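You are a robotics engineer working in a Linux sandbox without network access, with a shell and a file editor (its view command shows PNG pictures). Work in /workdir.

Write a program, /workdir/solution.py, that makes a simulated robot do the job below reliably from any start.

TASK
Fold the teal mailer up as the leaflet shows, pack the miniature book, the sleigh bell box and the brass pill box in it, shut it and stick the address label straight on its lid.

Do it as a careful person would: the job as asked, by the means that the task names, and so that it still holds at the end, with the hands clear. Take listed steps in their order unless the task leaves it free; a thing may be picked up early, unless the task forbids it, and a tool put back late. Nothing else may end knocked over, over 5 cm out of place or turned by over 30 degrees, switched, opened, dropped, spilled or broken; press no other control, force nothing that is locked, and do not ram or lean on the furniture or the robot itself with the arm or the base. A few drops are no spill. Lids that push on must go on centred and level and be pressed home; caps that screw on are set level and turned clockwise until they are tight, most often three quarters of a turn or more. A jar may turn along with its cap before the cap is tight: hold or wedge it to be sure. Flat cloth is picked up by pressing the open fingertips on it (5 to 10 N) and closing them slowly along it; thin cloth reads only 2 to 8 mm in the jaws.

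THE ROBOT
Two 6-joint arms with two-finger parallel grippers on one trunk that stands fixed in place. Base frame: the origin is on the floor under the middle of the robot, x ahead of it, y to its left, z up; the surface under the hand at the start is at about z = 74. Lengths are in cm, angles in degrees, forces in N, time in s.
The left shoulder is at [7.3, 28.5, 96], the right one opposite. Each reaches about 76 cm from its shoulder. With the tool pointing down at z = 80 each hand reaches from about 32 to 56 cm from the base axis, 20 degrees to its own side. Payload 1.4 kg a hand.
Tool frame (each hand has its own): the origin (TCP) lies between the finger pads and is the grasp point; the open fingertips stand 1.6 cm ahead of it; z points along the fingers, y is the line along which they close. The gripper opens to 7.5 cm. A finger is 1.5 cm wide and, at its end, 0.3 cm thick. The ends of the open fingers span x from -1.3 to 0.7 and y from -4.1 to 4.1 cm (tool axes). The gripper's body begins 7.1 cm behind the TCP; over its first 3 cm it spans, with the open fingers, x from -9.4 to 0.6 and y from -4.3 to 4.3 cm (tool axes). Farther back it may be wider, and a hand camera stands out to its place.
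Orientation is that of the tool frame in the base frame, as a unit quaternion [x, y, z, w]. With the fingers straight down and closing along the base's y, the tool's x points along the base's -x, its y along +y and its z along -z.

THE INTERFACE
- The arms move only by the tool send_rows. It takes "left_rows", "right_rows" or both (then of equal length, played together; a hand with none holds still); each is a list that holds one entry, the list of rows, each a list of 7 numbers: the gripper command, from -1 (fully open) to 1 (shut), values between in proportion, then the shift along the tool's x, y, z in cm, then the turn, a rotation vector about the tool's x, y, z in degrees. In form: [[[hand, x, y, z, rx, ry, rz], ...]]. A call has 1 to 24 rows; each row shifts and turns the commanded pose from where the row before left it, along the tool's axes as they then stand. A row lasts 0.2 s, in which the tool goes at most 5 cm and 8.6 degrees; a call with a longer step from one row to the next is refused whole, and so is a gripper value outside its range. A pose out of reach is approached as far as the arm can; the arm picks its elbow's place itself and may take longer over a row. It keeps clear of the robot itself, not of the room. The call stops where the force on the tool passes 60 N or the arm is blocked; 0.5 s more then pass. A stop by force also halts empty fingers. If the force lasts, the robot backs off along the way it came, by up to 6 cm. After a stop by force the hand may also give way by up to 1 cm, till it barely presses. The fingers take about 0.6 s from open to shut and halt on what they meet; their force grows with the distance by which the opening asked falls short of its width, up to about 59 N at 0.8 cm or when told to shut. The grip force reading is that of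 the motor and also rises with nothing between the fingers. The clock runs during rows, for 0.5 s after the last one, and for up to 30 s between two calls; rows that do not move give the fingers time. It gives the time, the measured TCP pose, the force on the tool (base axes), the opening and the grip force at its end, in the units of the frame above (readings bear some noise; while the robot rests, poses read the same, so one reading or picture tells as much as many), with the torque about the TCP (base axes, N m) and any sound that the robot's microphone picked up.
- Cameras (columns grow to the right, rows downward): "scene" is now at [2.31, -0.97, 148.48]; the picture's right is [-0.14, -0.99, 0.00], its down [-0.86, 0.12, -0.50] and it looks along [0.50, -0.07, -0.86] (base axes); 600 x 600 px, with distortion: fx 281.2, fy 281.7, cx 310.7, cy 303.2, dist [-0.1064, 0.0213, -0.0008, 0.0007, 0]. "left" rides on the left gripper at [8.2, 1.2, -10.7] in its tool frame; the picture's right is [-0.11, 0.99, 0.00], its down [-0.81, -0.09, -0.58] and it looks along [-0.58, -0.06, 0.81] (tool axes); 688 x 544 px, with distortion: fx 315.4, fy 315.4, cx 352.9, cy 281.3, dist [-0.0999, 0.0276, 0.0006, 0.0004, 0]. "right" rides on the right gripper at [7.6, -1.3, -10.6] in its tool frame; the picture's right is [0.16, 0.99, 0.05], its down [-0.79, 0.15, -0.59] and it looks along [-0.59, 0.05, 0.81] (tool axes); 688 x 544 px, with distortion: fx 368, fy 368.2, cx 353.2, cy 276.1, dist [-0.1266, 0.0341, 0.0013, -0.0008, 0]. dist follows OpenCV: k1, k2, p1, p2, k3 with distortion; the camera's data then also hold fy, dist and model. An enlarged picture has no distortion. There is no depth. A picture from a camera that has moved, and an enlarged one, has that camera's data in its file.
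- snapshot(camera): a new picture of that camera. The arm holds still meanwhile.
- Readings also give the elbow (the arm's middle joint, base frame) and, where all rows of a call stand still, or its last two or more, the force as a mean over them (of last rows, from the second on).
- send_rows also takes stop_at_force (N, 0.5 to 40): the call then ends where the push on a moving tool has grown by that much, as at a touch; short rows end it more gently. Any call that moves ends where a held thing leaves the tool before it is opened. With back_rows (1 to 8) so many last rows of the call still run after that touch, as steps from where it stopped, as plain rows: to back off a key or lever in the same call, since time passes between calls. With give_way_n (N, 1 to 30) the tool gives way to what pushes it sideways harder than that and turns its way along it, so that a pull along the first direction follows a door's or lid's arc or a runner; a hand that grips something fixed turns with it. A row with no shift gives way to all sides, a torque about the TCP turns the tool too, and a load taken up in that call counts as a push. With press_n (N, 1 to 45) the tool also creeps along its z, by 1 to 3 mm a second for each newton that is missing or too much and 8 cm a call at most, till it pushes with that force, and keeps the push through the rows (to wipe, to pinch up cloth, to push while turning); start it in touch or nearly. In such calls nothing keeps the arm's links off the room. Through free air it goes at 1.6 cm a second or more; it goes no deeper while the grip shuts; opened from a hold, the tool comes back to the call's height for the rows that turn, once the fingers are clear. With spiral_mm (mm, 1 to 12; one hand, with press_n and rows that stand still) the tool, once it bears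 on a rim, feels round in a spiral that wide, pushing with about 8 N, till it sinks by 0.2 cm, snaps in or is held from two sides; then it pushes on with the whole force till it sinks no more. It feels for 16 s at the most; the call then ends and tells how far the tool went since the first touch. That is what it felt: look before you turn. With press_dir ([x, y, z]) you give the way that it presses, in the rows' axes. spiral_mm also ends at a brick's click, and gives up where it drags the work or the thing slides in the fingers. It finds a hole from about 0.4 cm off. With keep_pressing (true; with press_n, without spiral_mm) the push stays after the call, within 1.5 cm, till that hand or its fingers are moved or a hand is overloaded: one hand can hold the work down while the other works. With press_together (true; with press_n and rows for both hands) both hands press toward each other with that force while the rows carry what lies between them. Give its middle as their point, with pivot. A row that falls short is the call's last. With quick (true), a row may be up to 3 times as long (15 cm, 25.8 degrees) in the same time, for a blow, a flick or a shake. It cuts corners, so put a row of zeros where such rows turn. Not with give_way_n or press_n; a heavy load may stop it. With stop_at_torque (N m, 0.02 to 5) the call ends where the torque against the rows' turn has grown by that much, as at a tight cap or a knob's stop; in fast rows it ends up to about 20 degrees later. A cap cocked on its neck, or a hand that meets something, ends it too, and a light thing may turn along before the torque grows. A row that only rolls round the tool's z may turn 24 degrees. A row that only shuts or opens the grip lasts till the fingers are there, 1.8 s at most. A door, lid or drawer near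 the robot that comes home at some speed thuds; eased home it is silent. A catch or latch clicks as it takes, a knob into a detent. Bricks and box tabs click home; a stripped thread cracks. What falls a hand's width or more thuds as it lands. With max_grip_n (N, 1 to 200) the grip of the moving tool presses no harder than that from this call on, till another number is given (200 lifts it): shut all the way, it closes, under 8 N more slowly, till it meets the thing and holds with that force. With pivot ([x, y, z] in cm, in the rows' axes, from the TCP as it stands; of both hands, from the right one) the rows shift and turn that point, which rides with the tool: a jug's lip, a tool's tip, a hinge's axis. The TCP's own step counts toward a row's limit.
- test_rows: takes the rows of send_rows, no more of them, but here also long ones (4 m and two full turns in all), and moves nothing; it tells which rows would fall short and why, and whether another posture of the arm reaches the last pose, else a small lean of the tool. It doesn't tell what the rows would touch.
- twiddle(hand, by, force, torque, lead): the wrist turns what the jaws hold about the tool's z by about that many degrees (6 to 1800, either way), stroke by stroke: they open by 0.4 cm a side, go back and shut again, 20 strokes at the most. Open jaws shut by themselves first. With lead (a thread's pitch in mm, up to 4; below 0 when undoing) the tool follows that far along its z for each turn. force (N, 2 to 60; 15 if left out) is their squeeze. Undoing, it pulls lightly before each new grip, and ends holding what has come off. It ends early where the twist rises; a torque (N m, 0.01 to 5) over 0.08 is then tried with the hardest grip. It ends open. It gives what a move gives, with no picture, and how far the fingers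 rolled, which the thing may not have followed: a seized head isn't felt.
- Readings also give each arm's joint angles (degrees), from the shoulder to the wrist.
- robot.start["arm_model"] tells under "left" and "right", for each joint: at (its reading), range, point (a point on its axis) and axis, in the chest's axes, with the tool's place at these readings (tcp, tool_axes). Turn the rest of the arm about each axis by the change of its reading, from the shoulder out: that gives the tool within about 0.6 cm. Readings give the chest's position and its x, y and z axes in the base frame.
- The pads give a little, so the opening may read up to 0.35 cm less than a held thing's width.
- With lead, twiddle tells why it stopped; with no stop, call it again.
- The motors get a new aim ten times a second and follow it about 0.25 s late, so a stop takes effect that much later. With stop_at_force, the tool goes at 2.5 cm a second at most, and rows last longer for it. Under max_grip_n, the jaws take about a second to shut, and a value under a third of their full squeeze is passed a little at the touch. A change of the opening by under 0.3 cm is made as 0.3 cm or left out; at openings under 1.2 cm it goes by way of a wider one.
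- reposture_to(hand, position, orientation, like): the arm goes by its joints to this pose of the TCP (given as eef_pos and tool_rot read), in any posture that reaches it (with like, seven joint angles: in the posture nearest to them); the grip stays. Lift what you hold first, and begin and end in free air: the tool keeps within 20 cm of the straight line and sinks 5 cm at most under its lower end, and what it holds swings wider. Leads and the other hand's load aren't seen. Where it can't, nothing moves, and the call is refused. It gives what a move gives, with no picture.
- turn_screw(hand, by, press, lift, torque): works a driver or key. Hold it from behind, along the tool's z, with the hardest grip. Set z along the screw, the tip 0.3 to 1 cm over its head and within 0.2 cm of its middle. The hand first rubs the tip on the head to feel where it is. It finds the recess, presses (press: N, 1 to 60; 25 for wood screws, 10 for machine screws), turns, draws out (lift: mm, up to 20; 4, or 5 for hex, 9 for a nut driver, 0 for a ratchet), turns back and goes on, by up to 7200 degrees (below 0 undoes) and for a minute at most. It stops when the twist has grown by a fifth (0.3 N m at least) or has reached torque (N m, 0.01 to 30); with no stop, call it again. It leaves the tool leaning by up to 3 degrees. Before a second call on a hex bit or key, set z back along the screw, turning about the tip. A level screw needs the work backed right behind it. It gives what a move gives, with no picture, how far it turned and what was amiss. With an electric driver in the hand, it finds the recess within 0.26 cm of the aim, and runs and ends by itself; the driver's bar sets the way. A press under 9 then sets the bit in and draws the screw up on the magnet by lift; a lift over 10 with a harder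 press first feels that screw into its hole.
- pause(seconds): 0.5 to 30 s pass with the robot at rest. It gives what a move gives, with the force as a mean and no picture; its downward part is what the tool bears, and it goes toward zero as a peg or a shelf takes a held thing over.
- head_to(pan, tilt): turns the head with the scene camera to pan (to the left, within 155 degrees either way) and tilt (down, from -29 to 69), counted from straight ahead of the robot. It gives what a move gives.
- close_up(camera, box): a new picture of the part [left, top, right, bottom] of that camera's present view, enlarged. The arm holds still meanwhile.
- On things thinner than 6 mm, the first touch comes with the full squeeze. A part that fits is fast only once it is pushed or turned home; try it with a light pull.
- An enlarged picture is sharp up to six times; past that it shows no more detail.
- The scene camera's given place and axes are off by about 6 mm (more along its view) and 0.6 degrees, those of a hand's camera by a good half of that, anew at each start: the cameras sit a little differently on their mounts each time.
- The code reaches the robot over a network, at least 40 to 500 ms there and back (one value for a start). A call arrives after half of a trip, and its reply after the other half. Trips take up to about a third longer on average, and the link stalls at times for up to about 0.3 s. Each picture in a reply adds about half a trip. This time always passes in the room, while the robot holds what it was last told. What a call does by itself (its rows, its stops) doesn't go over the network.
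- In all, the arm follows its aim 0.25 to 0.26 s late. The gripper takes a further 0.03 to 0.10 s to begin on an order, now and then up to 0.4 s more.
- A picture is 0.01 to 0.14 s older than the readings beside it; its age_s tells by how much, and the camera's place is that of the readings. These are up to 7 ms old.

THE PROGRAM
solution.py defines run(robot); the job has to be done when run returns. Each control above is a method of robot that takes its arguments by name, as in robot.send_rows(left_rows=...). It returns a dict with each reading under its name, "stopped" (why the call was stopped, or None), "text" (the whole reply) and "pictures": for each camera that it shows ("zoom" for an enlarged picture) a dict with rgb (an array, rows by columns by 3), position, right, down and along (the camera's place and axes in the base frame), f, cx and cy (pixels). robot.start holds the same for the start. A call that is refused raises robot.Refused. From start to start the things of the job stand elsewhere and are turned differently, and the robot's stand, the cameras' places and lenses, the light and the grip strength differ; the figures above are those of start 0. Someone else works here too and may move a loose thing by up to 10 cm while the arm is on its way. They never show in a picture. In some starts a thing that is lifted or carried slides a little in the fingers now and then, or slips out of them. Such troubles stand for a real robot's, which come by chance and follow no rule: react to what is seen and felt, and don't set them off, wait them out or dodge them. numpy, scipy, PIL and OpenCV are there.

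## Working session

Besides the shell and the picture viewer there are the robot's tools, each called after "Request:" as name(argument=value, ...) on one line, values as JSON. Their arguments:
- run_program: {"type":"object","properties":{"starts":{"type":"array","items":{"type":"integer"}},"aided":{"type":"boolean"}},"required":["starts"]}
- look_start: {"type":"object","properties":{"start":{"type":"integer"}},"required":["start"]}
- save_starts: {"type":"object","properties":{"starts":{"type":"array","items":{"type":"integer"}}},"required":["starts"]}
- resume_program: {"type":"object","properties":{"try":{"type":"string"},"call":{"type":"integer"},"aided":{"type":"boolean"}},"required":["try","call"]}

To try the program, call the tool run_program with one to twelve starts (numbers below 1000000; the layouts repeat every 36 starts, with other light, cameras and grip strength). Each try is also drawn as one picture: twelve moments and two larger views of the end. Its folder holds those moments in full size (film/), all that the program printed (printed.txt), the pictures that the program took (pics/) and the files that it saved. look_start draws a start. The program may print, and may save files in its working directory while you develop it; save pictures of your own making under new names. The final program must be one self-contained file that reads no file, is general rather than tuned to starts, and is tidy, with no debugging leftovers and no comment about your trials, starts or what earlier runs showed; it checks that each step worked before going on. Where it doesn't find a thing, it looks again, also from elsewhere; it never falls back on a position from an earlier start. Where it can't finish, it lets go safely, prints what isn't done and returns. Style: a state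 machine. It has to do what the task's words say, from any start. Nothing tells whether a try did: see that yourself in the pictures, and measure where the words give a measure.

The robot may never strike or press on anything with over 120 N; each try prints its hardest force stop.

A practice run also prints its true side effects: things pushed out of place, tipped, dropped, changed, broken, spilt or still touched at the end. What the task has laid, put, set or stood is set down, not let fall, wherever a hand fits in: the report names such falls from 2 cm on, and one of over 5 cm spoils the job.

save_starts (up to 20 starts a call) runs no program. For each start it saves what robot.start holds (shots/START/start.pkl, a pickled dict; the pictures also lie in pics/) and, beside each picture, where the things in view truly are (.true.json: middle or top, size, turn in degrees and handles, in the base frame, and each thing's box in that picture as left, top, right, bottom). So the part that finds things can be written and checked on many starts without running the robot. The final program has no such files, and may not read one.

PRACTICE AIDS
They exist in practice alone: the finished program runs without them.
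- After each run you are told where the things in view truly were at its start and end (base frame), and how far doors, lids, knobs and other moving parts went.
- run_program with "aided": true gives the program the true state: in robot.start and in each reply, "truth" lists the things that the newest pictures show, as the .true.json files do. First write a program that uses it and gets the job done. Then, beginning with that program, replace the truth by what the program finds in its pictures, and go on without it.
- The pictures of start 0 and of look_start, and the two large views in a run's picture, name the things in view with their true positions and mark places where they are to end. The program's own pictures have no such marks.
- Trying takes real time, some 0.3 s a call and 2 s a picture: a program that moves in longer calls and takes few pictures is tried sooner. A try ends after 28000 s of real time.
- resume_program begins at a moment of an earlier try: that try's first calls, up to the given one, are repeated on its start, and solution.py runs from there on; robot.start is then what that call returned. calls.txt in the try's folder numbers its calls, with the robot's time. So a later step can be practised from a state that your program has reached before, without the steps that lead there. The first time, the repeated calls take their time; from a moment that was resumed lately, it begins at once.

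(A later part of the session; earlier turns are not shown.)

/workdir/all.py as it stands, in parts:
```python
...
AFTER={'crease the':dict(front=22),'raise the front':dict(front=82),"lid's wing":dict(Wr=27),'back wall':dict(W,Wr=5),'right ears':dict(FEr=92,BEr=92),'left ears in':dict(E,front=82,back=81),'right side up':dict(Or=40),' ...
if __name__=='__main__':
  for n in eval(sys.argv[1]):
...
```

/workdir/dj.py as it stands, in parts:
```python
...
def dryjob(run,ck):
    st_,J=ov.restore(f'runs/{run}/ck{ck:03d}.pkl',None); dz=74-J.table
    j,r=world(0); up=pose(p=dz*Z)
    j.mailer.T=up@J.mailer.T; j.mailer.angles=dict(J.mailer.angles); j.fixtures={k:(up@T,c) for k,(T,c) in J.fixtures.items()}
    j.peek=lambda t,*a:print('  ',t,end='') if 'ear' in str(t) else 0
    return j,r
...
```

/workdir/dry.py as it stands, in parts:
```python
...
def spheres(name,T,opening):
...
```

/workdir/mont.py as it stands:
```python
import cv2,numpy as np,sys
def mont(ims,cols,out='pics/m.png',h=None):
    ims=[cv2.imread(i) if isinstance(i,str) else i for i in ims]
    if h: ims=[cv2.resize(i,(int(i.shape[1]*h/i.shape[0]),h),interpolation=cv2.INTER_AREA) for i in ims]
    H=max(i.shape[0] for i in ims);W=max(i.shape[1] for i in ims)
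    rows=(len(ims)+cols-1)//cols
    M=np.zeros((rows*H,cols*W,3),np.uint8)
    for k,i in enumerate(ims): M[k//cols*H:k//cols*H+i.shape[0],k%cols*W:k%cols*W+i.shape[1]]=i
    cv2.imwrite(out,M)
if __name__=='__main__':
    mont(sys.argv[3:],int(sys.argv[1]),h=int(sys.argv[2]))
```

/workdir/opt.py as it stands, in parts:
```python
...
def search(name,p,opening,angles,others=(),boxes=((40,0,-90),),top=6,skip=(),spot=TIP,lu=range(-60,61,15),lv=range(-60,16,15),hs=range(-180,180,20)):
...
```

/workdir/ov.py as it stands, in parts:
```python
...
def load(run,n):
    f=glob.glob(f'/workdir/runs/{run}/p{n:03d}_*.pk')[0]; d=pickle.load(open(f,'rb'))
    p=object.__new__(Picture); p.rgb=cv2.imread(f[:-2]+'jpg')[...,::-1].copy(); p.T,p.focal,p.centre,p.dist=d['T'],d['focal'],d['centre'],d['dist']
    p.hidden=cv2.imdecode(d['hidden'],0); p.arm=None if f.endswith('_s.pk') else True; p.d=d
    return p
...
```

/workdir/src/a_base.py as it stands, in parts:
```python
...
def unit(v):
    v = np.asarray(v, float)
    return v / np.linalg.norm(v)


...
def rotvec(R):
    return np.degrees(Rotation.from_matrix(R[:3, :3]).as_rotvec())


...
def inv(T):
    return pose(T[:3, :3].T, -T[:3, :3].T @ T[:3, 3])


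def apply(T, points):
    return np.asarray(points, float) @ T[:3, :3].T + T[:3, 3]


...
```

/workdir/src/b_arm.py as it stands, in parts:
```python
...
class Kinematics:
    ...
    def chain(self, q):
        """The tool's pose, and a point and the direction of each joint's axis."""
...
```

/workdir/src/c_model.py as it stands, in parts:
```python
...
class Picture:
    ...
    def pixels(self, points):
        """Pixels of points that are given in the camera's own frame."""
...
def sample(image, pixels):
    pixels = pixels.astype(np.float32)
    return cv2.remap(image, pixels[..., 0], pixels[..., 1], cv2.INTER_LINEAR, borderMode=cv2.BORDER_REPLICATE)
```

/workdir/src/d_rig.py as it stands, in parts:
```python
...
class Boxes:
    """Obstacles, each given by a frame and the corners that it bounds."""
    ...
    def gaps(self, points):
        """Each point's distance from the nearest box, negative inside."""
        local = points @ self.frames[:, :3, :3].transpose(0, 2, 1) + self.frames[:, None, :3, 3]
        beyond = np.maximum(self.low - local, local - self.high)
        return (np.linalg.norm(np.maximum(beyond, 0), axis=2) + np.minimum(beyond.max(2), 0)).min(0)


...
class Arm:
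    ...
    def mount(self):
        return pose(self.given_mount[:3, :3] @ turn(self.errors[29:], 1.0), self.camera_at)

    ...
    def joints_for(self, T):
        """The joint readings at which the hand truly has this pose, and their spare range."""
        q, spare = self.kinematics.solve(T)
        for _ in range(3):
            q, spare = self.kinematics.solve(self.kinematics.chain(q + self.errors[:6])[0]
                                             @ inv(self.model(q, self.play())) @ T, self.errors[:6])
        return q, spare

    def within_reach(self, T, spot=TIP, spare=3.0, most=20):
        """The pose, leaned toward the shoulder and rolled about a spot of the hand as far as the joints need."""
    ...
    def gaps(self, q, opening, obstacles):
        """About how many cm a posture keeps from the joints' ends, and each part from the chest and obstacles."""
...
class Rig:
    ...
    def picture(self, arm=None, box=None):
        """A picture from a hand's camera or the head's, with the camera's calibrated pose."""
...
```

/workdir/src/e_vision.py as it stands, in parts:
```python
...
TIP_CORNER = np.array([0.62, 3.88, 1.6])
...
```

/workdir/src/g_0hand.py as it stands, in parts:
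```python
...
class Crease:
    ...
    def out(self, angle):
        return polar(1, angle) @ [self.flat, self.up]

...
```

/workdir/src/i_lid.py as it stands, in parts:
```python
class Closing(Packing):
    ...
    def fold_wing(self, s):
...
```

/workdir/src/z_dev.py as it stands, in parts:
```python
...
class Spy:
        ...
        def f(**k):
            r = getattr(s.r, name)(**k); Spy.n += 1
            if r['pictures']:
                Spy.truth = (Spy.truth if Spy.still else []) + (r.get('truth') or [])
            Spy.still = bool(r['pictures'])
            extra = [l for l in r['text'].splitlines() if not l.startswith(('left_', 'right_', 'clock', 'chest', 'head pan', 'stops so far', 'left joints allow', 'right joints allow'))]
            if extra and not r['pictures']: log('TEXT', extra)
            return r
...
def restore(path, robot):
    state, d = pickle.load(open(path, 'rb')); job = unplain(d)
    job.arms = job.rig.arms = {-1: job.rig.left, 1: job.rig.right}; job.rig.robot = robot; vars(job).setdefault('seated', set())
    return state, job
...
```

```bash
cd /workdir && grep -n "^def \|^class " src/e_vision.py; sed -n '/^def sight_fingertips/,/^def [a-z]/p' src/e_vision.py; grep -n "TIP_CORNER" src/*.py | head -3
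```

```text
8:def pattern_map():
19:def panel_at(points):
24:def edge_samples():
42:def carried_by(name):
49:def teal_of(picture):
60:class Mailer:
73:def first_hit(places, eye, points):
86:def visible_rim(picture, places, using=None):
121:def edge_profiles(picture, pixels, normals, reach):
133:def find_edges(picture, pixels, normals, reach):
143:def edge_slopes(picture, points, pixels, normals):
148:def search_place(mailer, picture, slide, using):
166:def in_pixels(picture, points, length):
170:def fit_mailer(mailer, pictures, slide, creases, cameras, reaches, using=None):
224:def agreement(places, pictures, using, reach):
236:def track_mailer(mailer, pictures, slide, ranges):
258:def sight_fingertips(arm, pictures):
280:def plan_view(picture, image, frame, half, step):
288:def match_sketch(picture, image, solids, frame, half, step, yaws):
312:def search_mailer(mailer, picture, half, yaws):
329:def match_label(picture, frame, half, step, yaws):
344:def coloured(picture, colour):
354:def find_thing(picture, thing, frame, half, step):
368:def find_tray(picture, near):
378:def find_carton(picture, near):
def sight_fingertips(arm, pictures):
    """The camera's place on the hand, from the open fingertips' dark outlines against the table."""
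    lens, rays = pictures[0], []
    grey = np.percentile([picture.rgb[..., 1] for picture in pictures], 70, axis=0).astype(np.float32)
    for side in (-1, 1):
        corner = TIP_CORNER * [1, side, 1]
        tip, root = lens.pixels(apply(inv(arm.mount()), [corner, corner + [0.1, 0.1 * side, -1.6]]))
        along, steps = unit(root - tip), np.arange(-36, 36, 0.25)
        spots = tip + steps[:, None, None] * along + steps[None, :, None] * [along[1], -along[0]]
        patch = sample(grey, spots)
        dark = patch < (np.median(patch[:40]) + np.percentile(patch[-20:], 10)) / 2
        _, parts = cv2.connectedComponents(dark.astype(np.uint8))
        finger = parts == np.bincount(parts[-1][dark[-1]], minlength=1).argmax()
        row = finger.any(1).argmax()
        if not 0 < row < len(steps) - 30:
            raise Trouble(f"the {arm.name} fingertips do not show in their camera")
        ray = lens.rays(spots[row, int(np.flatnonzero(finger[row + 6]).mean())])[0]
        rays.append(unit(arm.mount()[:3, :3] @ lens.T[:3, :3].T @ ray))
    depths = np.linalg.lstsq(np.c_[-rays[0], rays[1]], 2 * TIP_CORNER * Y, rcond=None)[0]
    return TIP_CORNER * [1, 0, 1] - depths @ rays / 2


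def plan_view(picture, image, frame, half, step):
src/e_vision.py:255:TIP_CORNER = np.array([0.62, 3.88, 1.6])
src/e_vision.py:263:        corner = TIP_CORNER * [1, side, 1]
src/e_vision.py:276:    depths = np.linalg.lstsq(np.c_[-rays[0], rays[1]], 2 * TIP_CORNER * Y, rcond=None)[0]
```

```bash
cd /workdir && cat ov.py | head -50; ls runs/119_start7 | grep -E "^p0[0-7].*jpg" | tr '\n' ' '; ls runs/119_start7/ck0* | head
```

```text
import sys,pickle,runpy,glob,numpy as np,cv2
S=runpy.run_path('/workdir/solution.py'); globals().update({k:v for k,v in S.items() if not k.startswith('__')})
def load(run,n):
    f=glob.glob(f'/workdir/runs/{run}/p{n:03d}_*.pk')[0]; d=pickle.load(open(f,'rb'))
    p=object.__new__(Picture); p.rgb=cv2.imread(f[:-2]+'jpg')[...,::-1].copy(); p.T,p.focal,p.centre,p.dist=d['T'],d['focal'],d['centre'],d['dist']
    p.hidden=cv2.imdecode(d['hidden'],0); p.arm=None if f.endswith('_s.pk') else True; p.d=d
    return p
def mailer_of(p,true=False):
    m=Mailer(p.d['M'][0]); m.angles=dict(p.d['M'][1])
    if true: m.angles.update(parse(p.d['truth'])[0])
    return m
def draw(p,m,reach=.25,gamma=.6):
    im=np.uint8(255*(p.rgb[...,::-1]/255.)**gamma).copy()
    pts,_,px,nr=visible_rim(p,m.places())
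    if len(pts):
        miss,found=find_edges(p,px,nr,in_pixels(p,pts,reach))
        for q,f in zip(px,found): cv2.circle(im,tuple(np.int32(q.round())),1,(0,255,255) if f else (0,0,255),-1)
    return im
def show(*ims,h=520):
    cv2.imwrite('/workdir/pics/m.png',np.hstack([cv2.resize(i,(round(i.shape[1]*h/i.shape[0]),h)) for i in ims]))
p005_s.jpg p006_s.jpg p008_s.jpg p012_l.jpg p015_l.jpg p018_l.jpg p021_l.jpg p024_l.jpg p027_l.jpg p030_l.jpg p033_l.jpg p036_l.jpg p039_l.jpg p041_s.jpg p045_r.jpg p048_r.jpg p051_r.jpg p054_r.jpg p057_r.jpg p060_r.jpg p063_r.jpg p066_r.jpg p069_r.jpg p072_r.jpg p074_s.jpg p076_s.jpg runs/119_start7/ck007.pkl
runs/119_start7/ck009.pkl
runs/119_start7/ck042.pkl
runs/119_start7/ck075.pkl
runs/119_start7/ck095.pkl
```

```bash
cd /workdir && cat > tips.py <<'E'
from ov import *
import re
def get(run,s):
    c='l r'[s+1]
    ns=sorted(int(re.search(r'p(\d+)_',f.split('/')[-1])[1]) for f in glob.glob(f'runs/{run}/p0[0-7]*_{c}.pk'))[:10]
    ck=sorted(glob.glob(f'runs/{run}/ck0[7-8]*.pkl'))[0]
    _,job=restore(ck,None)
    return job.arms[s],[load(run,n) for n in ns]
def patches(arm,pictures):
    lens=pictures[0]; out=[]
    arm.camera_at=arm.given_mount[:3,3]
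    grey = np.percentile([picture.rgb[..., 1] for picture in pictures], 70, axis=0).astype(np.float32)
    for side in (-1, 1):
        corner = TIP_CORNER * [1, side, 1]
        tip, root = lens.pixels(apply(inv(arm.mount()), [corner, corner + [0.1, 0.1 * side, -1.6]]))
        along, steps = unit(root - tip), np.arange(-36, 36, 0.25)
        spots = tip + steps[:, None, None] * along + steps[None, :, None] * [along[1], -along[0]]
        patch = sample(grey, spots)
        dark = patch < (np.median(patch[:40]) + np.percentile(patch[-20:], 10)) / 2
        im=cv2.cvtColor(np.uint8(np.clip(patch*1.6,0,255)),cv2.COLOR_GRAY2BGR)
        e=cv2.morphologyEx(dark.astype(np.uint8),cv2.MORPH_GRADIENT,np.ones((2,2),np.uint8))>0
        im[e]=(0,0,255); out.append(im)
    return np.hstack(out)
if __name__=='__main__':
    rows=[np.hstack([patches(*get(r,s)) for s in (-1,1)]) for r in sys.argv[1:]]
    cv2.imwrite('pics/m.png',np.vstack(rows))
E
python3 tips.py 119_start7 119_start30 119_start13
```

```text
(no output)
```

View /workdir/pics/m.png

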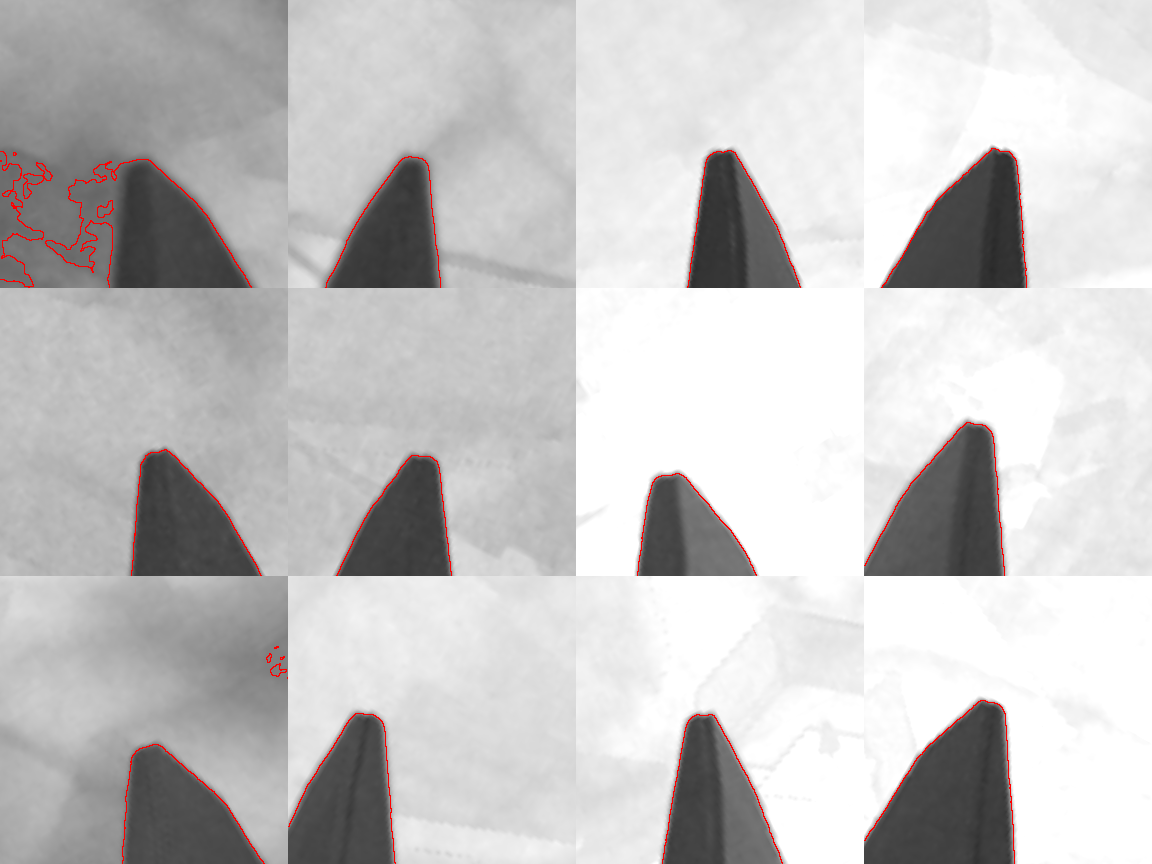

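```bash
cd /workdir && cat > t2.py <<'E'
from tips import *
def new(arm, pictures):
    lens, rays = pictures[0], []
    for side in (-1, 1):
        corner = TIP_CORNER * [1, side, 1]
        tip, root = lens.pixels(apply(inv(arm.mount()), [corner, corner + [0.1, 0.1 * side, -1.6]]))
        along, steps = unit(root - tip), np.arange(-36, 36, 0.25)
        spots = tip + steps[:, None, None] * along + steps[None, :, None] * [along[1], -along[0]]
        patches = sorted((sample(picture.rgb[..., 1].astype(np.float32), spots) for picture in pictures),
                         key=lambda patch: np.percentile(patch[:200], 15))
        patch = np.mean(patches[-3:], axis=0)
        dark = patch < (np.median(patch[:200]) + np.percentile(patch[-20:], 10)) / 2
        Q.append((np.percentile(patch[:200], 15)-np.percentile(patch[-20:], 10))/(np.median(patch[:200]) - np.percentile(patch[-20:], 10)))
        _, parts = cv2.connectedComponents(dark.astype(np.uint8))
        finger = parts == np.bincount(parts[-1][dark[-1]], minlength=1).argmax()
        row = finger.any(1).argmax()
        im=cv2.cvtColor(np.uint8(np.clip(patch*1.3,0,255)),cv2.COLOR_GRAY2BGR); im[cv2.morphologyEx(dark.astype(np.uint8),cv2.MORPH_GRADIENT,np.ones((4,4),np.uint8))>0]=(0,0,255); IM.append(cv2.resize(im[60:260,44:244],(80,80),interpolation=cv2.INTER_AREA))
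        ray = lens.rays(spots[row, int(np.flatnonzero(finger[row + 6]).mean())])[0]
        rays.append(unit(arm.mount()[:3, :3] @ lens.T[:3, :3].T @ ray))
    depths = np.linalg.lstsq(np.c_[-rays[0], rays[1]], 2 * TIP_CORNER * Y, rcond=None)[0]
    return TIP_CORNER * [1, 0, 1] - depths @ rays / 2
seen=set(); IM=[]; D=[]
for d in sorted(glob.glob('runs/11[2-9]_start*'),reverse=True):
    r=d[5:]; st=r.split('start')[1]
    if st in seen: continue
    try: pairs=[get(r,s) for s in (-1,1)]
    except Exception as e: continue
    seen.add(st); out=[]; Q=[]
    for arm,pics in pairs:
        old=arm.camera_at.copy(); arm.camera_at=arm.given_mount[:3,3]
        arm.camera_at=new(arm,pics); del IM[-2:]; del Q[-2:]
        out.append(new(arm,pics)-old)
    D+=out
    if np.abs(out).max()>.12 or min(Q)<.75: print(r,*out,np.array(Q))
print(len(seen),np.median(D,0),np.percentile(np.abs(D),90,axis=0))
IM+=[0*IM[0]]*(-len(IM)%16)
cv2.imwrite('pics/m.png',np.vstack([np.hstack(IM[i:i+16]) for i in range(0,len(IM),16)]))
E
python3 t2.py
```

```text
119_start7 [ 0.89 -0.22 -0.88] [ 0.01  0.01 -0.02] [0.81 0.93 0.98 0.98]
33 [ 0.    0.01 -0.  ] [0.02 0.02 0.03]
```

View /workdir/pics/m.png

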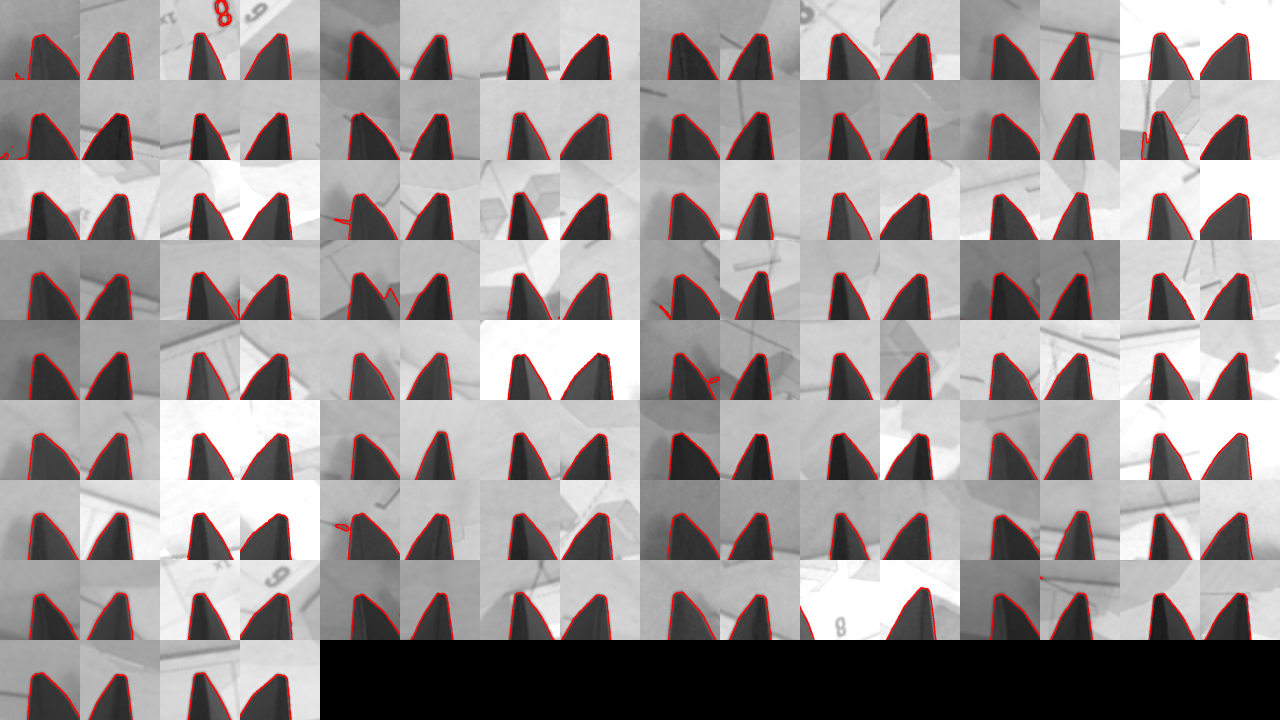

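```bash
cd /workdir && sed -i 's/patch = np.mean(patches\[-3:\], axis=0)/patch = np.percentile(patches[-4:], 75, axis=0)/; s/    D+=out/    D+=out\n    if len(seen)==31: print("odd",r,[a.camera_at-a.given_mount[:3,3] for a,_ in pairs],[a.errors[29:] for a,_ in pairs],[len(p) for _,p in pairs])/' t2.py && python3 t2.py
```

```text
119_start7 [ 0.9  -0.21 -0.9 ] [ 0.  0. -0.] [0.8  0.92 0.98 0.95]
119_start30 [-0.  0.  0.] [ 0.01  0.01 -0.01] [0.93 0.91 0.7  0.96]
119_start12 [0.01 0.   0.01] [-0.   -0.01 -0.02] [0.86 0.75 0.97 0.85]
116_start23 [ 0.02 -0.   -0.02] [ 0.02 -0.   -0.05] [0.91 0.96 0.82 0.74]
odd 116_start18 [array([ 0.05,  0.31, -0.45]), array([0.25, 0.06, 0.22])] [array([-0.07, -0.46,  0.6 ]), array([-0.38, -0.55,  0.15])] [10, 10]
33 [ 0.  0. -0.] [0.02 0.02 0.03]
```

View /workdir/pics/m.png

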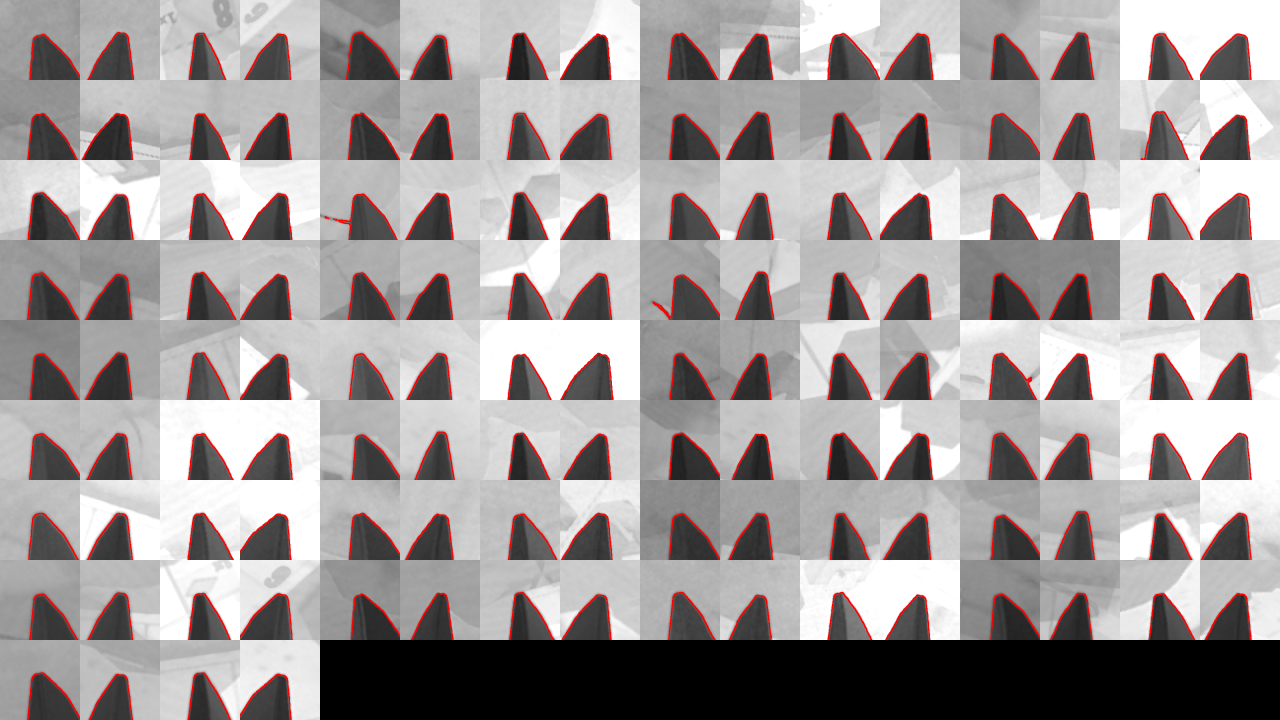

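```bash
cd /workdir && cat t1.py; cat dj.py; cat all.py; sed -n '/^def find_tray/,$p' src/e_vision.py; grep -n "^CARTON" -A3 src/e_vision.py; ./ly 119_start25 622 630 200
```

```text
from dj import *
for run,ck,pl in (('117_start26',227,(40.1+.7,-5.7+.4,-84)),('117_start1',295,None)):
    j,r=dryjob(run,ck)
    orig=j.rig.follow
    def fol(tracks,*a,**k):
        for arm,tr in tracks.items():
            if arm.name=='left':
                C=Boxes([j.fixtures['carton']])
                g=np.array([arm.gaps(arm.joints_for(arm.within_reach(s.pose))[0],s.opening,C) for s in tr])
                Ts=[arm.within_reach(s.pose) for s in tr]
                d=[(lambda a,t:((C.gaps(a[:,:3])-a[:,3]).min().round(1),t[(C.gaps(a[:,:3])-a[:,3]).argmin()]))(*spheres('left',T,0)) for T in Ts]
                if min(d)[0]<3: print('\n',[f.name+str(f.lineno) for f in traceback.extract_stack()][-4:-1],' '.join(f'{a}{b}' for a,b in d if a<4),end='')
        return orig(tracks,*a,**k)
    j.rig.follow=fol
    j.fold_ears(-1); print(run,j.mailer.T[:2,3].round(1),round(rotvec(j.mailer.T)[2]))
from all import *
import ov
def dryjob(run,ck):
    st_,J=ov.restore(f'runs/{run}/ck{ck:03d}.pkl',None); dz=74-J.table
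    j,r=world(0); up=pose(p=dz*Z)
    j.mailer.T=up@J.mailer.T; j.mailer.angles=dict(J.mailer.angles); j.fixtures={k:(up@T,c) for k,(T,c) in J.fixtures.items()}
    j.peek=lambda t,*a:print('  ',t,end='') if 'ear' in str(t) else 0
    return j,r
if __name__=='__main__':
  for run,ck in (('116_start26',236),('116_start8',234),('116_start61',250)):
    j,r=dryjob(run,ck)
    for f in (lambda:j.fold_ears(-1),lambda:j.slide_box((-3,10),ROOM_FOR_FLAP),lambda:j.raise_flap(1),lambda:j.press_ears(-1)):
        worst.clear()
        try: f()
        except Trouble as e: print(e)
        print(run,j.mailer.T[:2,3].round(1),round(rotvec(j.mailer.T)[2]),{k:(round(float(v[0]),1),str(v[1])) for k,v in worst.items() if k in('fix','chest')})
"""all.py layouts [first last] : kinematic run of the whole chain on the true layouts"""
from dry import *
import dry,grid
from lay import things
worst=grid.worst; _c=grid._clear
def clear3(Ts,ops,real=True):
    r=_c(Ts,ops,real)
    if real:
        for n in HANDS:
            a,t=spheres(n,Ts[n],ops[n])
            for k,b in S.JOB.fixtures.items():
                d=Boxes([b]).gaps(a[:,:3])-a[:,3]
                if d.min()<r.get('fix',(99,))[0]: r['fix']=(d.min(),n[0]+t[d.argmin()]+'/'+k)
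    return r
grid._clear=clear3
def world(n):
    T=things(n); M=T['teal mailer']; dz=74-(M['centre'][2]-.15)
    P=lambda t,z=None:pose(turn(Z,t['yaw']),(*t['centre'][:2],t['centre'][2]+dz if z is None else z))
    j,r=setup(*M['centre'][:2],M['yaw']); r.quiet=True
    s=pickle.load(open(f'shots/{n}/start.pkl','rb')); p=Picture(s['pictures']['scene']); z=74-dz
    for h in HANDS: p.hide(Arm(s,h).solids())
    if 'address label' in T: j.label=P(T['address label'])
    else: j.label=pose(p=dz*Z)@match_label(p,pose(p=(42,28,z+7.5)),36,.4,range(-180,1,10))[0]
    j.fixtures['feeder']=j.label,np.vstack([FEEDER,LABEL])
    if 'order tray' in T: t=T['order tray']; j.fixtures['tray']=P(t,74),block(*[(-a/2,a/2) for a in t['size'][:2]],(0,2.4))
    C,m=find_carton(p,pose(p=(64,34,z)))
    if m>.45: j.fixtures['carton']=pose(p=dz*Z)@C,CARTON
    K=pickle.load(open('cartons.pkl','rb'))
    if n in K: j.fixtures['carton']=K[n],CARTON
    for a in j.arms.values(): a.pushing=lambda a=a:a.push
    j.is_shut=lambda:(j.swing({j.rig.right: j.station((13.5,-2,5),sided(1,45,0,180),OPEN)}),j.withdraw(1))
    j.look=lambda ranges=(),slide=0,arms=():j.mailer.angles.update(front=88,back=88) if len(arms)==2 else None
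    j.find_label=lambda p:True; j.rig.picture=lambda *a,**k:None
    return j,r
def peel(j):
    arm=j.rig.left; at=partial(j.on_label,j.label); j.plan_pinch([j.mailer.T]); j.swing({arm:at(-6,3,4.)})
    j.rig.move({arm:[at(-5,-1.8,4.),at(-3.2,-1.8,4.),at(-2.4,.3,4.),at(-1.8,.35),at(-4,9)]}); j.label_on_lid=lambda:j.mailer.T@ON_LID
W,E,R1,B=grid.W,grid.E,grid.R1,grid.B
AFTER={'crease the':dict(front=22),'raise the front':dict(front=82),"lid's wing":dict(Wr=27),'back wall':dict(W,Wr=5),'right ears':dict(FEr=92,BEr=92),'left ears in':dict(E,front=82,back=81),'right side up':dict(Or=40),'left side up':dict(Ol=40),'right side over':R1,'left side over':B,'right wing':dict(Wr=95),'left wing':dict(Wl=95),'tuck':dict(tuck=51),'lower':dict(lid=35)}
if __name__=='__main__':
  for n in eval(sys.argv[1]):
    j,r=world(n); st_=j.states(); out=[]; goals=[]; sw=[]; j.peek=lambda t,*a:sw.append(t[4:]) if 'ear' in str(t) else 0
    for k,(name,state) in enumerate(st_.items()):
        if k<4: continue
        worst.clear(); e=''; r.least=.9 if 'side over' in name else .25
        moving=any(w in name for w in('ready','square','room','turn the'))
        if moving or len(sys.argv)<3 or any(w in name for w in sys.argv[2].split(',')):
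          try:
            if name=='pack the book': grid.stow(j)
            elif name.startswith('peel'): peel(j)
            elif not name.startswith('pack'): state.action()
          except Trouble as t:
            e=f'X{[f.lineno for f in traceback.extract_tb(t.__traceback__) if f.name not in("move","follow","swing","work","both")][-1]} '+str(t)[4]+str(t)[str(t).find('['):-1].replace('.','').replace('  ',' ')+' '
            w=dict(worst); j.rest(*j.arms.values()); worst.clear(); worst.update(w)
        e+=' '.join(f'{k}={v[0]:.1f}({v[1] if k!="joint" else v[1][0]}:{v[2]})' for k,v in worst.items() if v[0]<{'joint':0,'card':-.2 if name not in('lower the lid','shut the lid') else -2,'table':.3,'hh':2 if name!='shut the lid' else 1,'chest':2.2,'fix':(1.6 if 'ears' in name else .3) if 'peel' not in name else -.8}[k])
        if 'left ears in' in name: goals.append(f'E({j.mailer.T[0,3]:.0f},{j.mailer.T[1,3]:.0f},{rotvec(j.mailer.T)[2]:.0f}) {sw[-2:]}')
        if e and ('box to' not in name or len(sys.argv)<3): out.append(f'   {name[-16:]}: {e}')
        for key,a in AFTER.items():
            if key in name and not moving: j.mailer.angles.update({m:v for m in NAMES for k,v in a.items() if k in (nm(m),nm(m)[:-1])})
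        if moving: goals.append(f'({j.mailer.T[0,3]:.0f},{j.mailer.T[1,3]:.0f},{rotvec(j.mailer.T)[2]:.0f})')
    print(n,*goals); print('\n'.join(out),end='\n'*bool(out),flush=True)
def find_tray(picture, near):
    """The pose and the corners of the tray, which is darker than the table, near a place."""
    blue = np.log(picture.rgb[..., 2] + 20.0)
    dark = np.clip(np.percentile(plan_view(picture, blue, near, 15, 0.5)[1], 75) - blue, 0, 0.5)
    found = [(*match_sketch(picture, dark, [(1.0, tray), (0.7, tray * [0.84, 0.9, 0] + 0.6 * Z)],
                            near, 4, 0.3, range(0, 180, 5)), tray) for tray in (0.94 * TRAY, TRAY, 1.07 * TRAY)]
    T, _, tray = max(found, key=lambda match: match[1])
    return T, tray * [1, 1, 2]


def find_carton(picture, near):
    """The pose of the open brown carton, and how well it matches."""
    brown = coloured(picture, BROWN)
    rough, _ = match_sketch(picture, brown, [(1.0, CARTON)], near, 24, 0.6, range(0, 180, 15))
    return match_sketch(picture, brown, [(1.0, CARTON)], rough, 4, 0.3, range(0, 180, 5))
326:CARTON = np.vstack([block((-8.4, 8.4), (-6.4, 6.4), (0,)), block((-8.8, 8.8), (-6.8, 6.8), (12.2,))])
327-
328-
329-def match_label(picture, frame, half, step, yaws):
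[623] set Tr=80 Ir=99 Wr=4 @41.1,-0.6,-92 | [4.5 1.6 1.3] [-0.8 0.1 -3.2] 4.63
[627] at book [4.35 1.35]
[628] STATE make room for the lid 
[630] STATE fold the right wing 
```

```bash
cd /workdir && cat > t3.py <<'E'
from dj import *
for run,ck in (('119_start25',655),):
    j,r=dryjob(run,ck)
    print({k:(T[:3,3].round(1),round(rotvec(T)[2])) for k,(T,_) in j.fixtures.items()}, j.mailer.T[:3,3])
    orig=j.rig.follow
    def fol(tracks,*a,**k):
        for arm,tr in tracks.items():
            if arm.name=='left':
                C=Boxes([j.fixtures['carton']])
                Ts=[arm.within_reach(s.pose) for s in tr]
                d=[(lambda a,t:((C.gaps(a[:,:3])-a[:,3]).min().round(1),t[(C.gaps(a[:,:3])-a[:,3]).argmin()]))(*spheres('left',T,0)) for T in Ts]
                if min(d)[0]<5: print('\n',[f.name+str(f.lineno) for f in traceback.extract_stack()][-4:-1],' '.join(f'{a}{b}' for a,b in d if a<5),end='')
        return orig(tracks,*a,**k)
    j.rig.follow=fol
    j.fold_wing(-1); print(run,j.mailer.T[:2,3].round(1),round(rotvec(j.mailer.T)[2]))
E
python3 t3.py; python3 mont.py 3 450 runs/119_start25/p008_s.jpg runs/119_start25/p656_s.jpg runs/119_start25/p679_s.jpg
```

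```text
{'tray': (array([ 42. , -33.8,  74. ]), 15), 'carton': (array([55.7, 35.8, 74. ]), -170), 'feeder': (array([26.6, 41. , 81.5]), -67)} [42.11 -1.21 74.  ]

 ['<module>15', 'fold_wing1831', 'swing961'] 4.3cam 2.6cam
 ['fold_wing1832', 'work1179', 'move450'] 1.9cam 1.2cam 0.6cam -0.1cam -0.3cam 0.2cam
 ['fold_wing1833', '<lambda>76', 'move450'] 0.2cam
 ['fold_wing1835', 'work1179', 'move450'] 0.1cam 1.0cam 2.4cam 3.9cam
 ['fold_wing1839', 'work1179', 'move450'] 3.2cam 2.7cam 2.3cam 2.0cam 3.0cam 4.0cam119_start25 [42.1 -1.2] -93
```

View /workdir/pics/m.png

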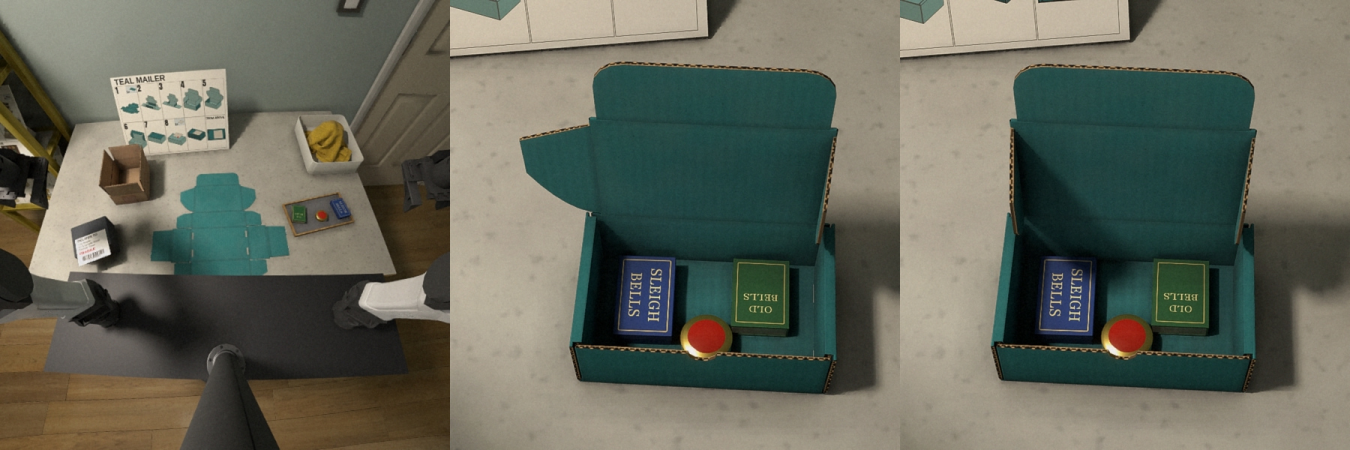

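```bash
cd /workdir && ./ly 119_start25 318 340 200; ./ly 119_start25 478 488 200; ./ly 119_start2 490 498 200; grep -c "leant" runs/11[2-9]_start*/log.txt | grep -v ":0"; cat runs/119_start25/printed.txt | tail -5; ls runs/119_start25/film; cat src/k_main.py
```

```text
[319] LOOK [40.2 6.7] -86.2 Or=38 Tr=2 Ir=2 504/548 @39.2,7.2,-86
[320] STATE roll the right side over 
[321] LOOK [40.2 6.7] -86.2 FEl=99 BEl=93 FEr=95 BEr=94 518/554 @39.2,7.2,-86
[322] LOOK [40.2 6.7] -86.2 front=73 back=68 517/554 back:2/16 @39.2,7.2,-86
[326] pressed 17 0.0 front=83 back=76 @39.1,7.2,-86 | [-7.9 -0.2 5.7] [2.6 0.5 -17.5] 3.57
[329] tipshift [-0.03 -0.14 0.17] [-0.16 0.08 0.11]
[329] LOOK [40.2 6.7] -86.2 front=83 back=77 564/649 back:24/54 @39.1,7.2,-86
[330] TEXT ['the left forearm leant on something, up to 8 N']
[331] pressed 26 0.1 front=86 back=82 @39.1,7.2,-86 | [-8. -0.5 5. ] [2.6 0.7 -26.4] 2.81
[334] tipshift [0.13 0.25 0.06] [-0.15 0.06 0.11]
[334] LOOK [40.2 6.7] -86.2 front=85 back=83 497/611 back:22/54 @39.1,7.2,-86
[335] TEXT ['the left forearm leant on something, up to 7 N']
[336] pressed 26 0.4 back=84 @39.1,7.2,-86 | [-7.9 -0.5 5.1] [4.7 1.4 -27.9] 2.31
[339] tipshift [-0. 0.03 0.27] [-0.15 0.06 0.11]
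[339] LOOK [40.2 6.7] -86.2 front=89 back=85 492/593 back:19/54 @39.1,7.2,-86
[479] LOOK [39.3 -9. ] -90.0 Ol=38 Tl=7 Il=-1 431/516 @38.3,-8.6,-90
[480] STATE roll the left side over 
[484] sight right 362 314 [0.02 0.07 0.03] [0.01 0.02 -0.01]
[485] TEXT ['the right forearm leant on something, up to 5 N']
[486] pin before 8 | [5.5 -0.5 0.3] [-1.4 1.3 -5.2] 0.0
[487] pin before 26.0 | [5.6 -0.6 0.2] [-1.6 1.5 -13.6] 0.0
[488] pinned | [6.1 -1.3 -0.5] [-0.8 0.4 -27.9] 0.0
[490] LOOK [39.3 -12.2] -90.6 Ol=37 Tl=3 Il=3 431/507 @38.9,-11.6,-91
[491] STATE roll the left side over 
[495] sight right 376 317 [0.01 0.03 0.01] [-0.01 0. -0.01]
[496] TEXT ['the right forearm leant on something, up to 5 N']
[497] pin before 8 | [5.5 -0.6 0.3] [-1.9 1.7 -5.8] 0.0
[498] pin before 26.0 | [5.7 -0.7 0.2] [-2.1 1.8 -14.3] 0.0
runs/116_start61/log.txt:24
runs/119_start2/log.txt:1
runs/119_start25/log.txt:17
Trouble trying to pack the pill box: the pill box is not in the fingers
00_0s.png
01_42s.png
02_120s.png
03_198s.png
04_311s.png
05_613s.png
06_759s.png
07_1043s.png
08_1131s.png
09_1206s.png
10_1571s.png
11_1683s.png


# A state's action, which tells whether its check passed, and the state to go back to if not (None: itself).
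State = namedtuple("State", "action fallback", defaults=(None,))
ATTEMPTS = 6


class Job(Labelling):
    """The state machine: each state that passes its check leads to the next one."""

    def states(self):
        return {
            "find the blank": State(self.find_blank),
            "survey the table": State(self.survey),
            "calibrate the left arm": State(partial(self.calibrate, -1)),
            "calibrate the right arm": State(partial(self.calibrate, 1)),
            "lay the blank ready": State(self.place_blank),
            "lift the lid's wing": State(self.lift_wing, "lay the blank ready"),
            "crease the front wall": State(self.crease_front, "lay the blank ready"),
            "raise the front wall": State(self.raise_front, "lay the blank ready"),
            "raise the back wall": State(self.raise_back, "lay the blank ready"),
            "fold the right ears in": State(partial(self.fold_ears, 1)),
            "fold the left ears in": State(partial(self.fold_ears, -1)),
            "make room for the right side": State(partial(self.slide_box, (-3, 10), ROOM_FOR_FLAP)),
            "bend the right side up": State(partial(self.raise_flap, 1), "fold the right ears in"),
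            "roll the right side over": State(self.first_side, "fold the left ears in"),
            "set the left ears again": State(partial(self.fold_ears, -1)),
            "make room for the left side": State(partial(self.slide_box, (-10, 3), flipped(ROOM_FOR_FLAP))),
            "bend the left side up": State(partial(self.raise_flap, -1), "set the left ears again"),
            "roll the left side over": State(self.second_side, "make room for the left side"),
            "make room for packing": State(partial(self.slide_box, (-7, 4), ROOM_FOR_PACKING + ROOM_FOR_LID)),
            "pack the pill box": State(partial(self.pack, PILL_BOX, 0)),
            "pack the sleigh bell box": State(partial(self.pack, BELL_BOX, -1)),
            "pack the book": State(partial(self.pack, BOOK, 1)),
            "make room for the lid": State(partial(self.slide_box, (-8, 5), ROOM_FOR_LID)),
            "fold the right wing": State(partial(self.fold_wing, 1)),
            "fold the left wing": State(partial(self.fold_wing, -1)),
            "fold the tuck flap": State(self.fold_tuck),
            "lower the lid": State(self.lower_lid),
            "shut the lid": State(self.close_lid),
            "turn the box to the label": State(self.face_label),
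            "peel the label": State(self.peel_label),
            "lay the label on the lid": State(self.lay_label, "peel the label"),
            "press the label down straight": State(self.press_label),
        }

    def let_go(self):
        """Sets down what a hand carries, frees both hands and takes them to rest."""
        for arm in sorted(self.arms.values(), key=lambda arm: -arm.push[2]):
            T, opening = arm.pose(), min(arm.opening + 1.5, OPEN) if 0.02 < arm.opening - arm.grip else None
            if arm.grip == 0 and arm.opening > 3:
                T = pose(p=(self.table + 0.8 - apply(T, TIP)[2]) * Z) @ T
                with suppress(Trouble):
                    self.rig.move({arm: [T]}, 3, stop_at_force=12)
                T = arm.pose()
            with suppress(Trouble):
                if T[2, 3] < self.table + 24:
                    self.rig.move({arm: [T, *[Station(T, opening)] * 3, pose(p=2 * Z - 6 * T[:3, 2]) @ T]}, 4, max_grip_n=200)
            for _ in range(2):
                with suppress(Trouble, self.rig.robot.Refused):
                    self.rest(arm)
                    break
                with suppress(Trouble):
                    self.rig.move({arm: [pose(p=2 * Z - 8 * arm.side * Y) @ arm.pose()]}, 5, stop_at_force=15)

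    def run(self, name=None, stop=None):
        states = self.states()
        names, failures = list(states), dict.fromkeys(states, 0)
        name = name or names[0]
        while name and name != stop:
            self.attempt = min(failures[name], 3)
            log('STATE', name, self.attempt or '')
            try:
                passed = states[name].action()
            except (Trouble, self.rig.robot.Refused) as trouble:
                log('TROUBLE', [f'{f.name}:{f.lineno}' for f in traceback.extract_tb(trouble.__traceback__)][1:], trouble)
                print(f"Trouble trying to {name}: {trouble}")
                self.let_go()
                passed = False
            failures[name] += not passed
            if failures[name] >= ATTEMPTS:
                self.let_go()
                print("Not done: " + ", ".join(names[names.index(name):][:1]))
                return
            name = [*names, None][names.index(name) + 1] if passed else states[name].fallback or name
            self.checkpoint(name)
```

```bash
cd /workdir && python3 mont.py 3 450 runs/119_start25/p331_s.jpg runs/119_start25/film/05_613s.png runs/119_start25/p334_r.jpg; grep "leant" runs/116_start61/log.txt | sed -n '1p;$p'; grep -B3 -m1 "leant" runs/116_start61/log.txt | cut -c1-200
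cat > t4.py <<'E'
from ov import *
for run,n,s in (('119_start25',331,-1),('119_start25',484,1)):
    p=load(run,n); _,j=restore(f'runs/{run}/ck319.pkl',None); a=j.arms[s]; T=p.d['hands'][s][0]
    q=a.joints_for(T)[0]; print(q.round(),a.kinematics.chain(q+a.errors[:6])[1].round(1), apply(T,a.camera_at), T[:3,3], j.table)
E
python3 t4.py
```

```text
[325] TEXT ['the left forearm leant on something, up to 10 N']
[362] TEXT ['the left forearm leant on something, up to 8 N']
[321] pressed 17 0.0 front=85 back=78 @39.5,7.5,-86 | [-7.7 -0.3  5.7] [  1.4   0.3 -17.3] 3.57
[324] tipshift [-0.03 -0.14  0.18] [0. 0. 0.]
[324] LOOK [40.1  7.2] -86.2 front=84 back=78 524/615 back:12/40 | true front=85 back=78 @39.5,7.5,-86
[325] TEXT ['the left forearm leant on something, up to 10 N']Traceback (most recent call last):
  File "/workdir/t4.py", line 3, in <module>
    p=load(run,n); _,j=restore(f'runs/{run}/ck319.pkl',None); a=j.arms[s]; T=p.d['hands'][s][0]
                       ~~~~~~~^^^^^^^^^^^^^^^^^^^^^^^^^^^^^^
  File "/workdir/solution.py", line 2255, in restore
    state, d = pickle.load(open(path, 'rb')); job = unplain(d)
                           ~~~~^^^^^^^^^^^^
FileNotFoundError: [Errno 2] No such file or directory: 'runs/119_start25/ck319.pkl'
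```

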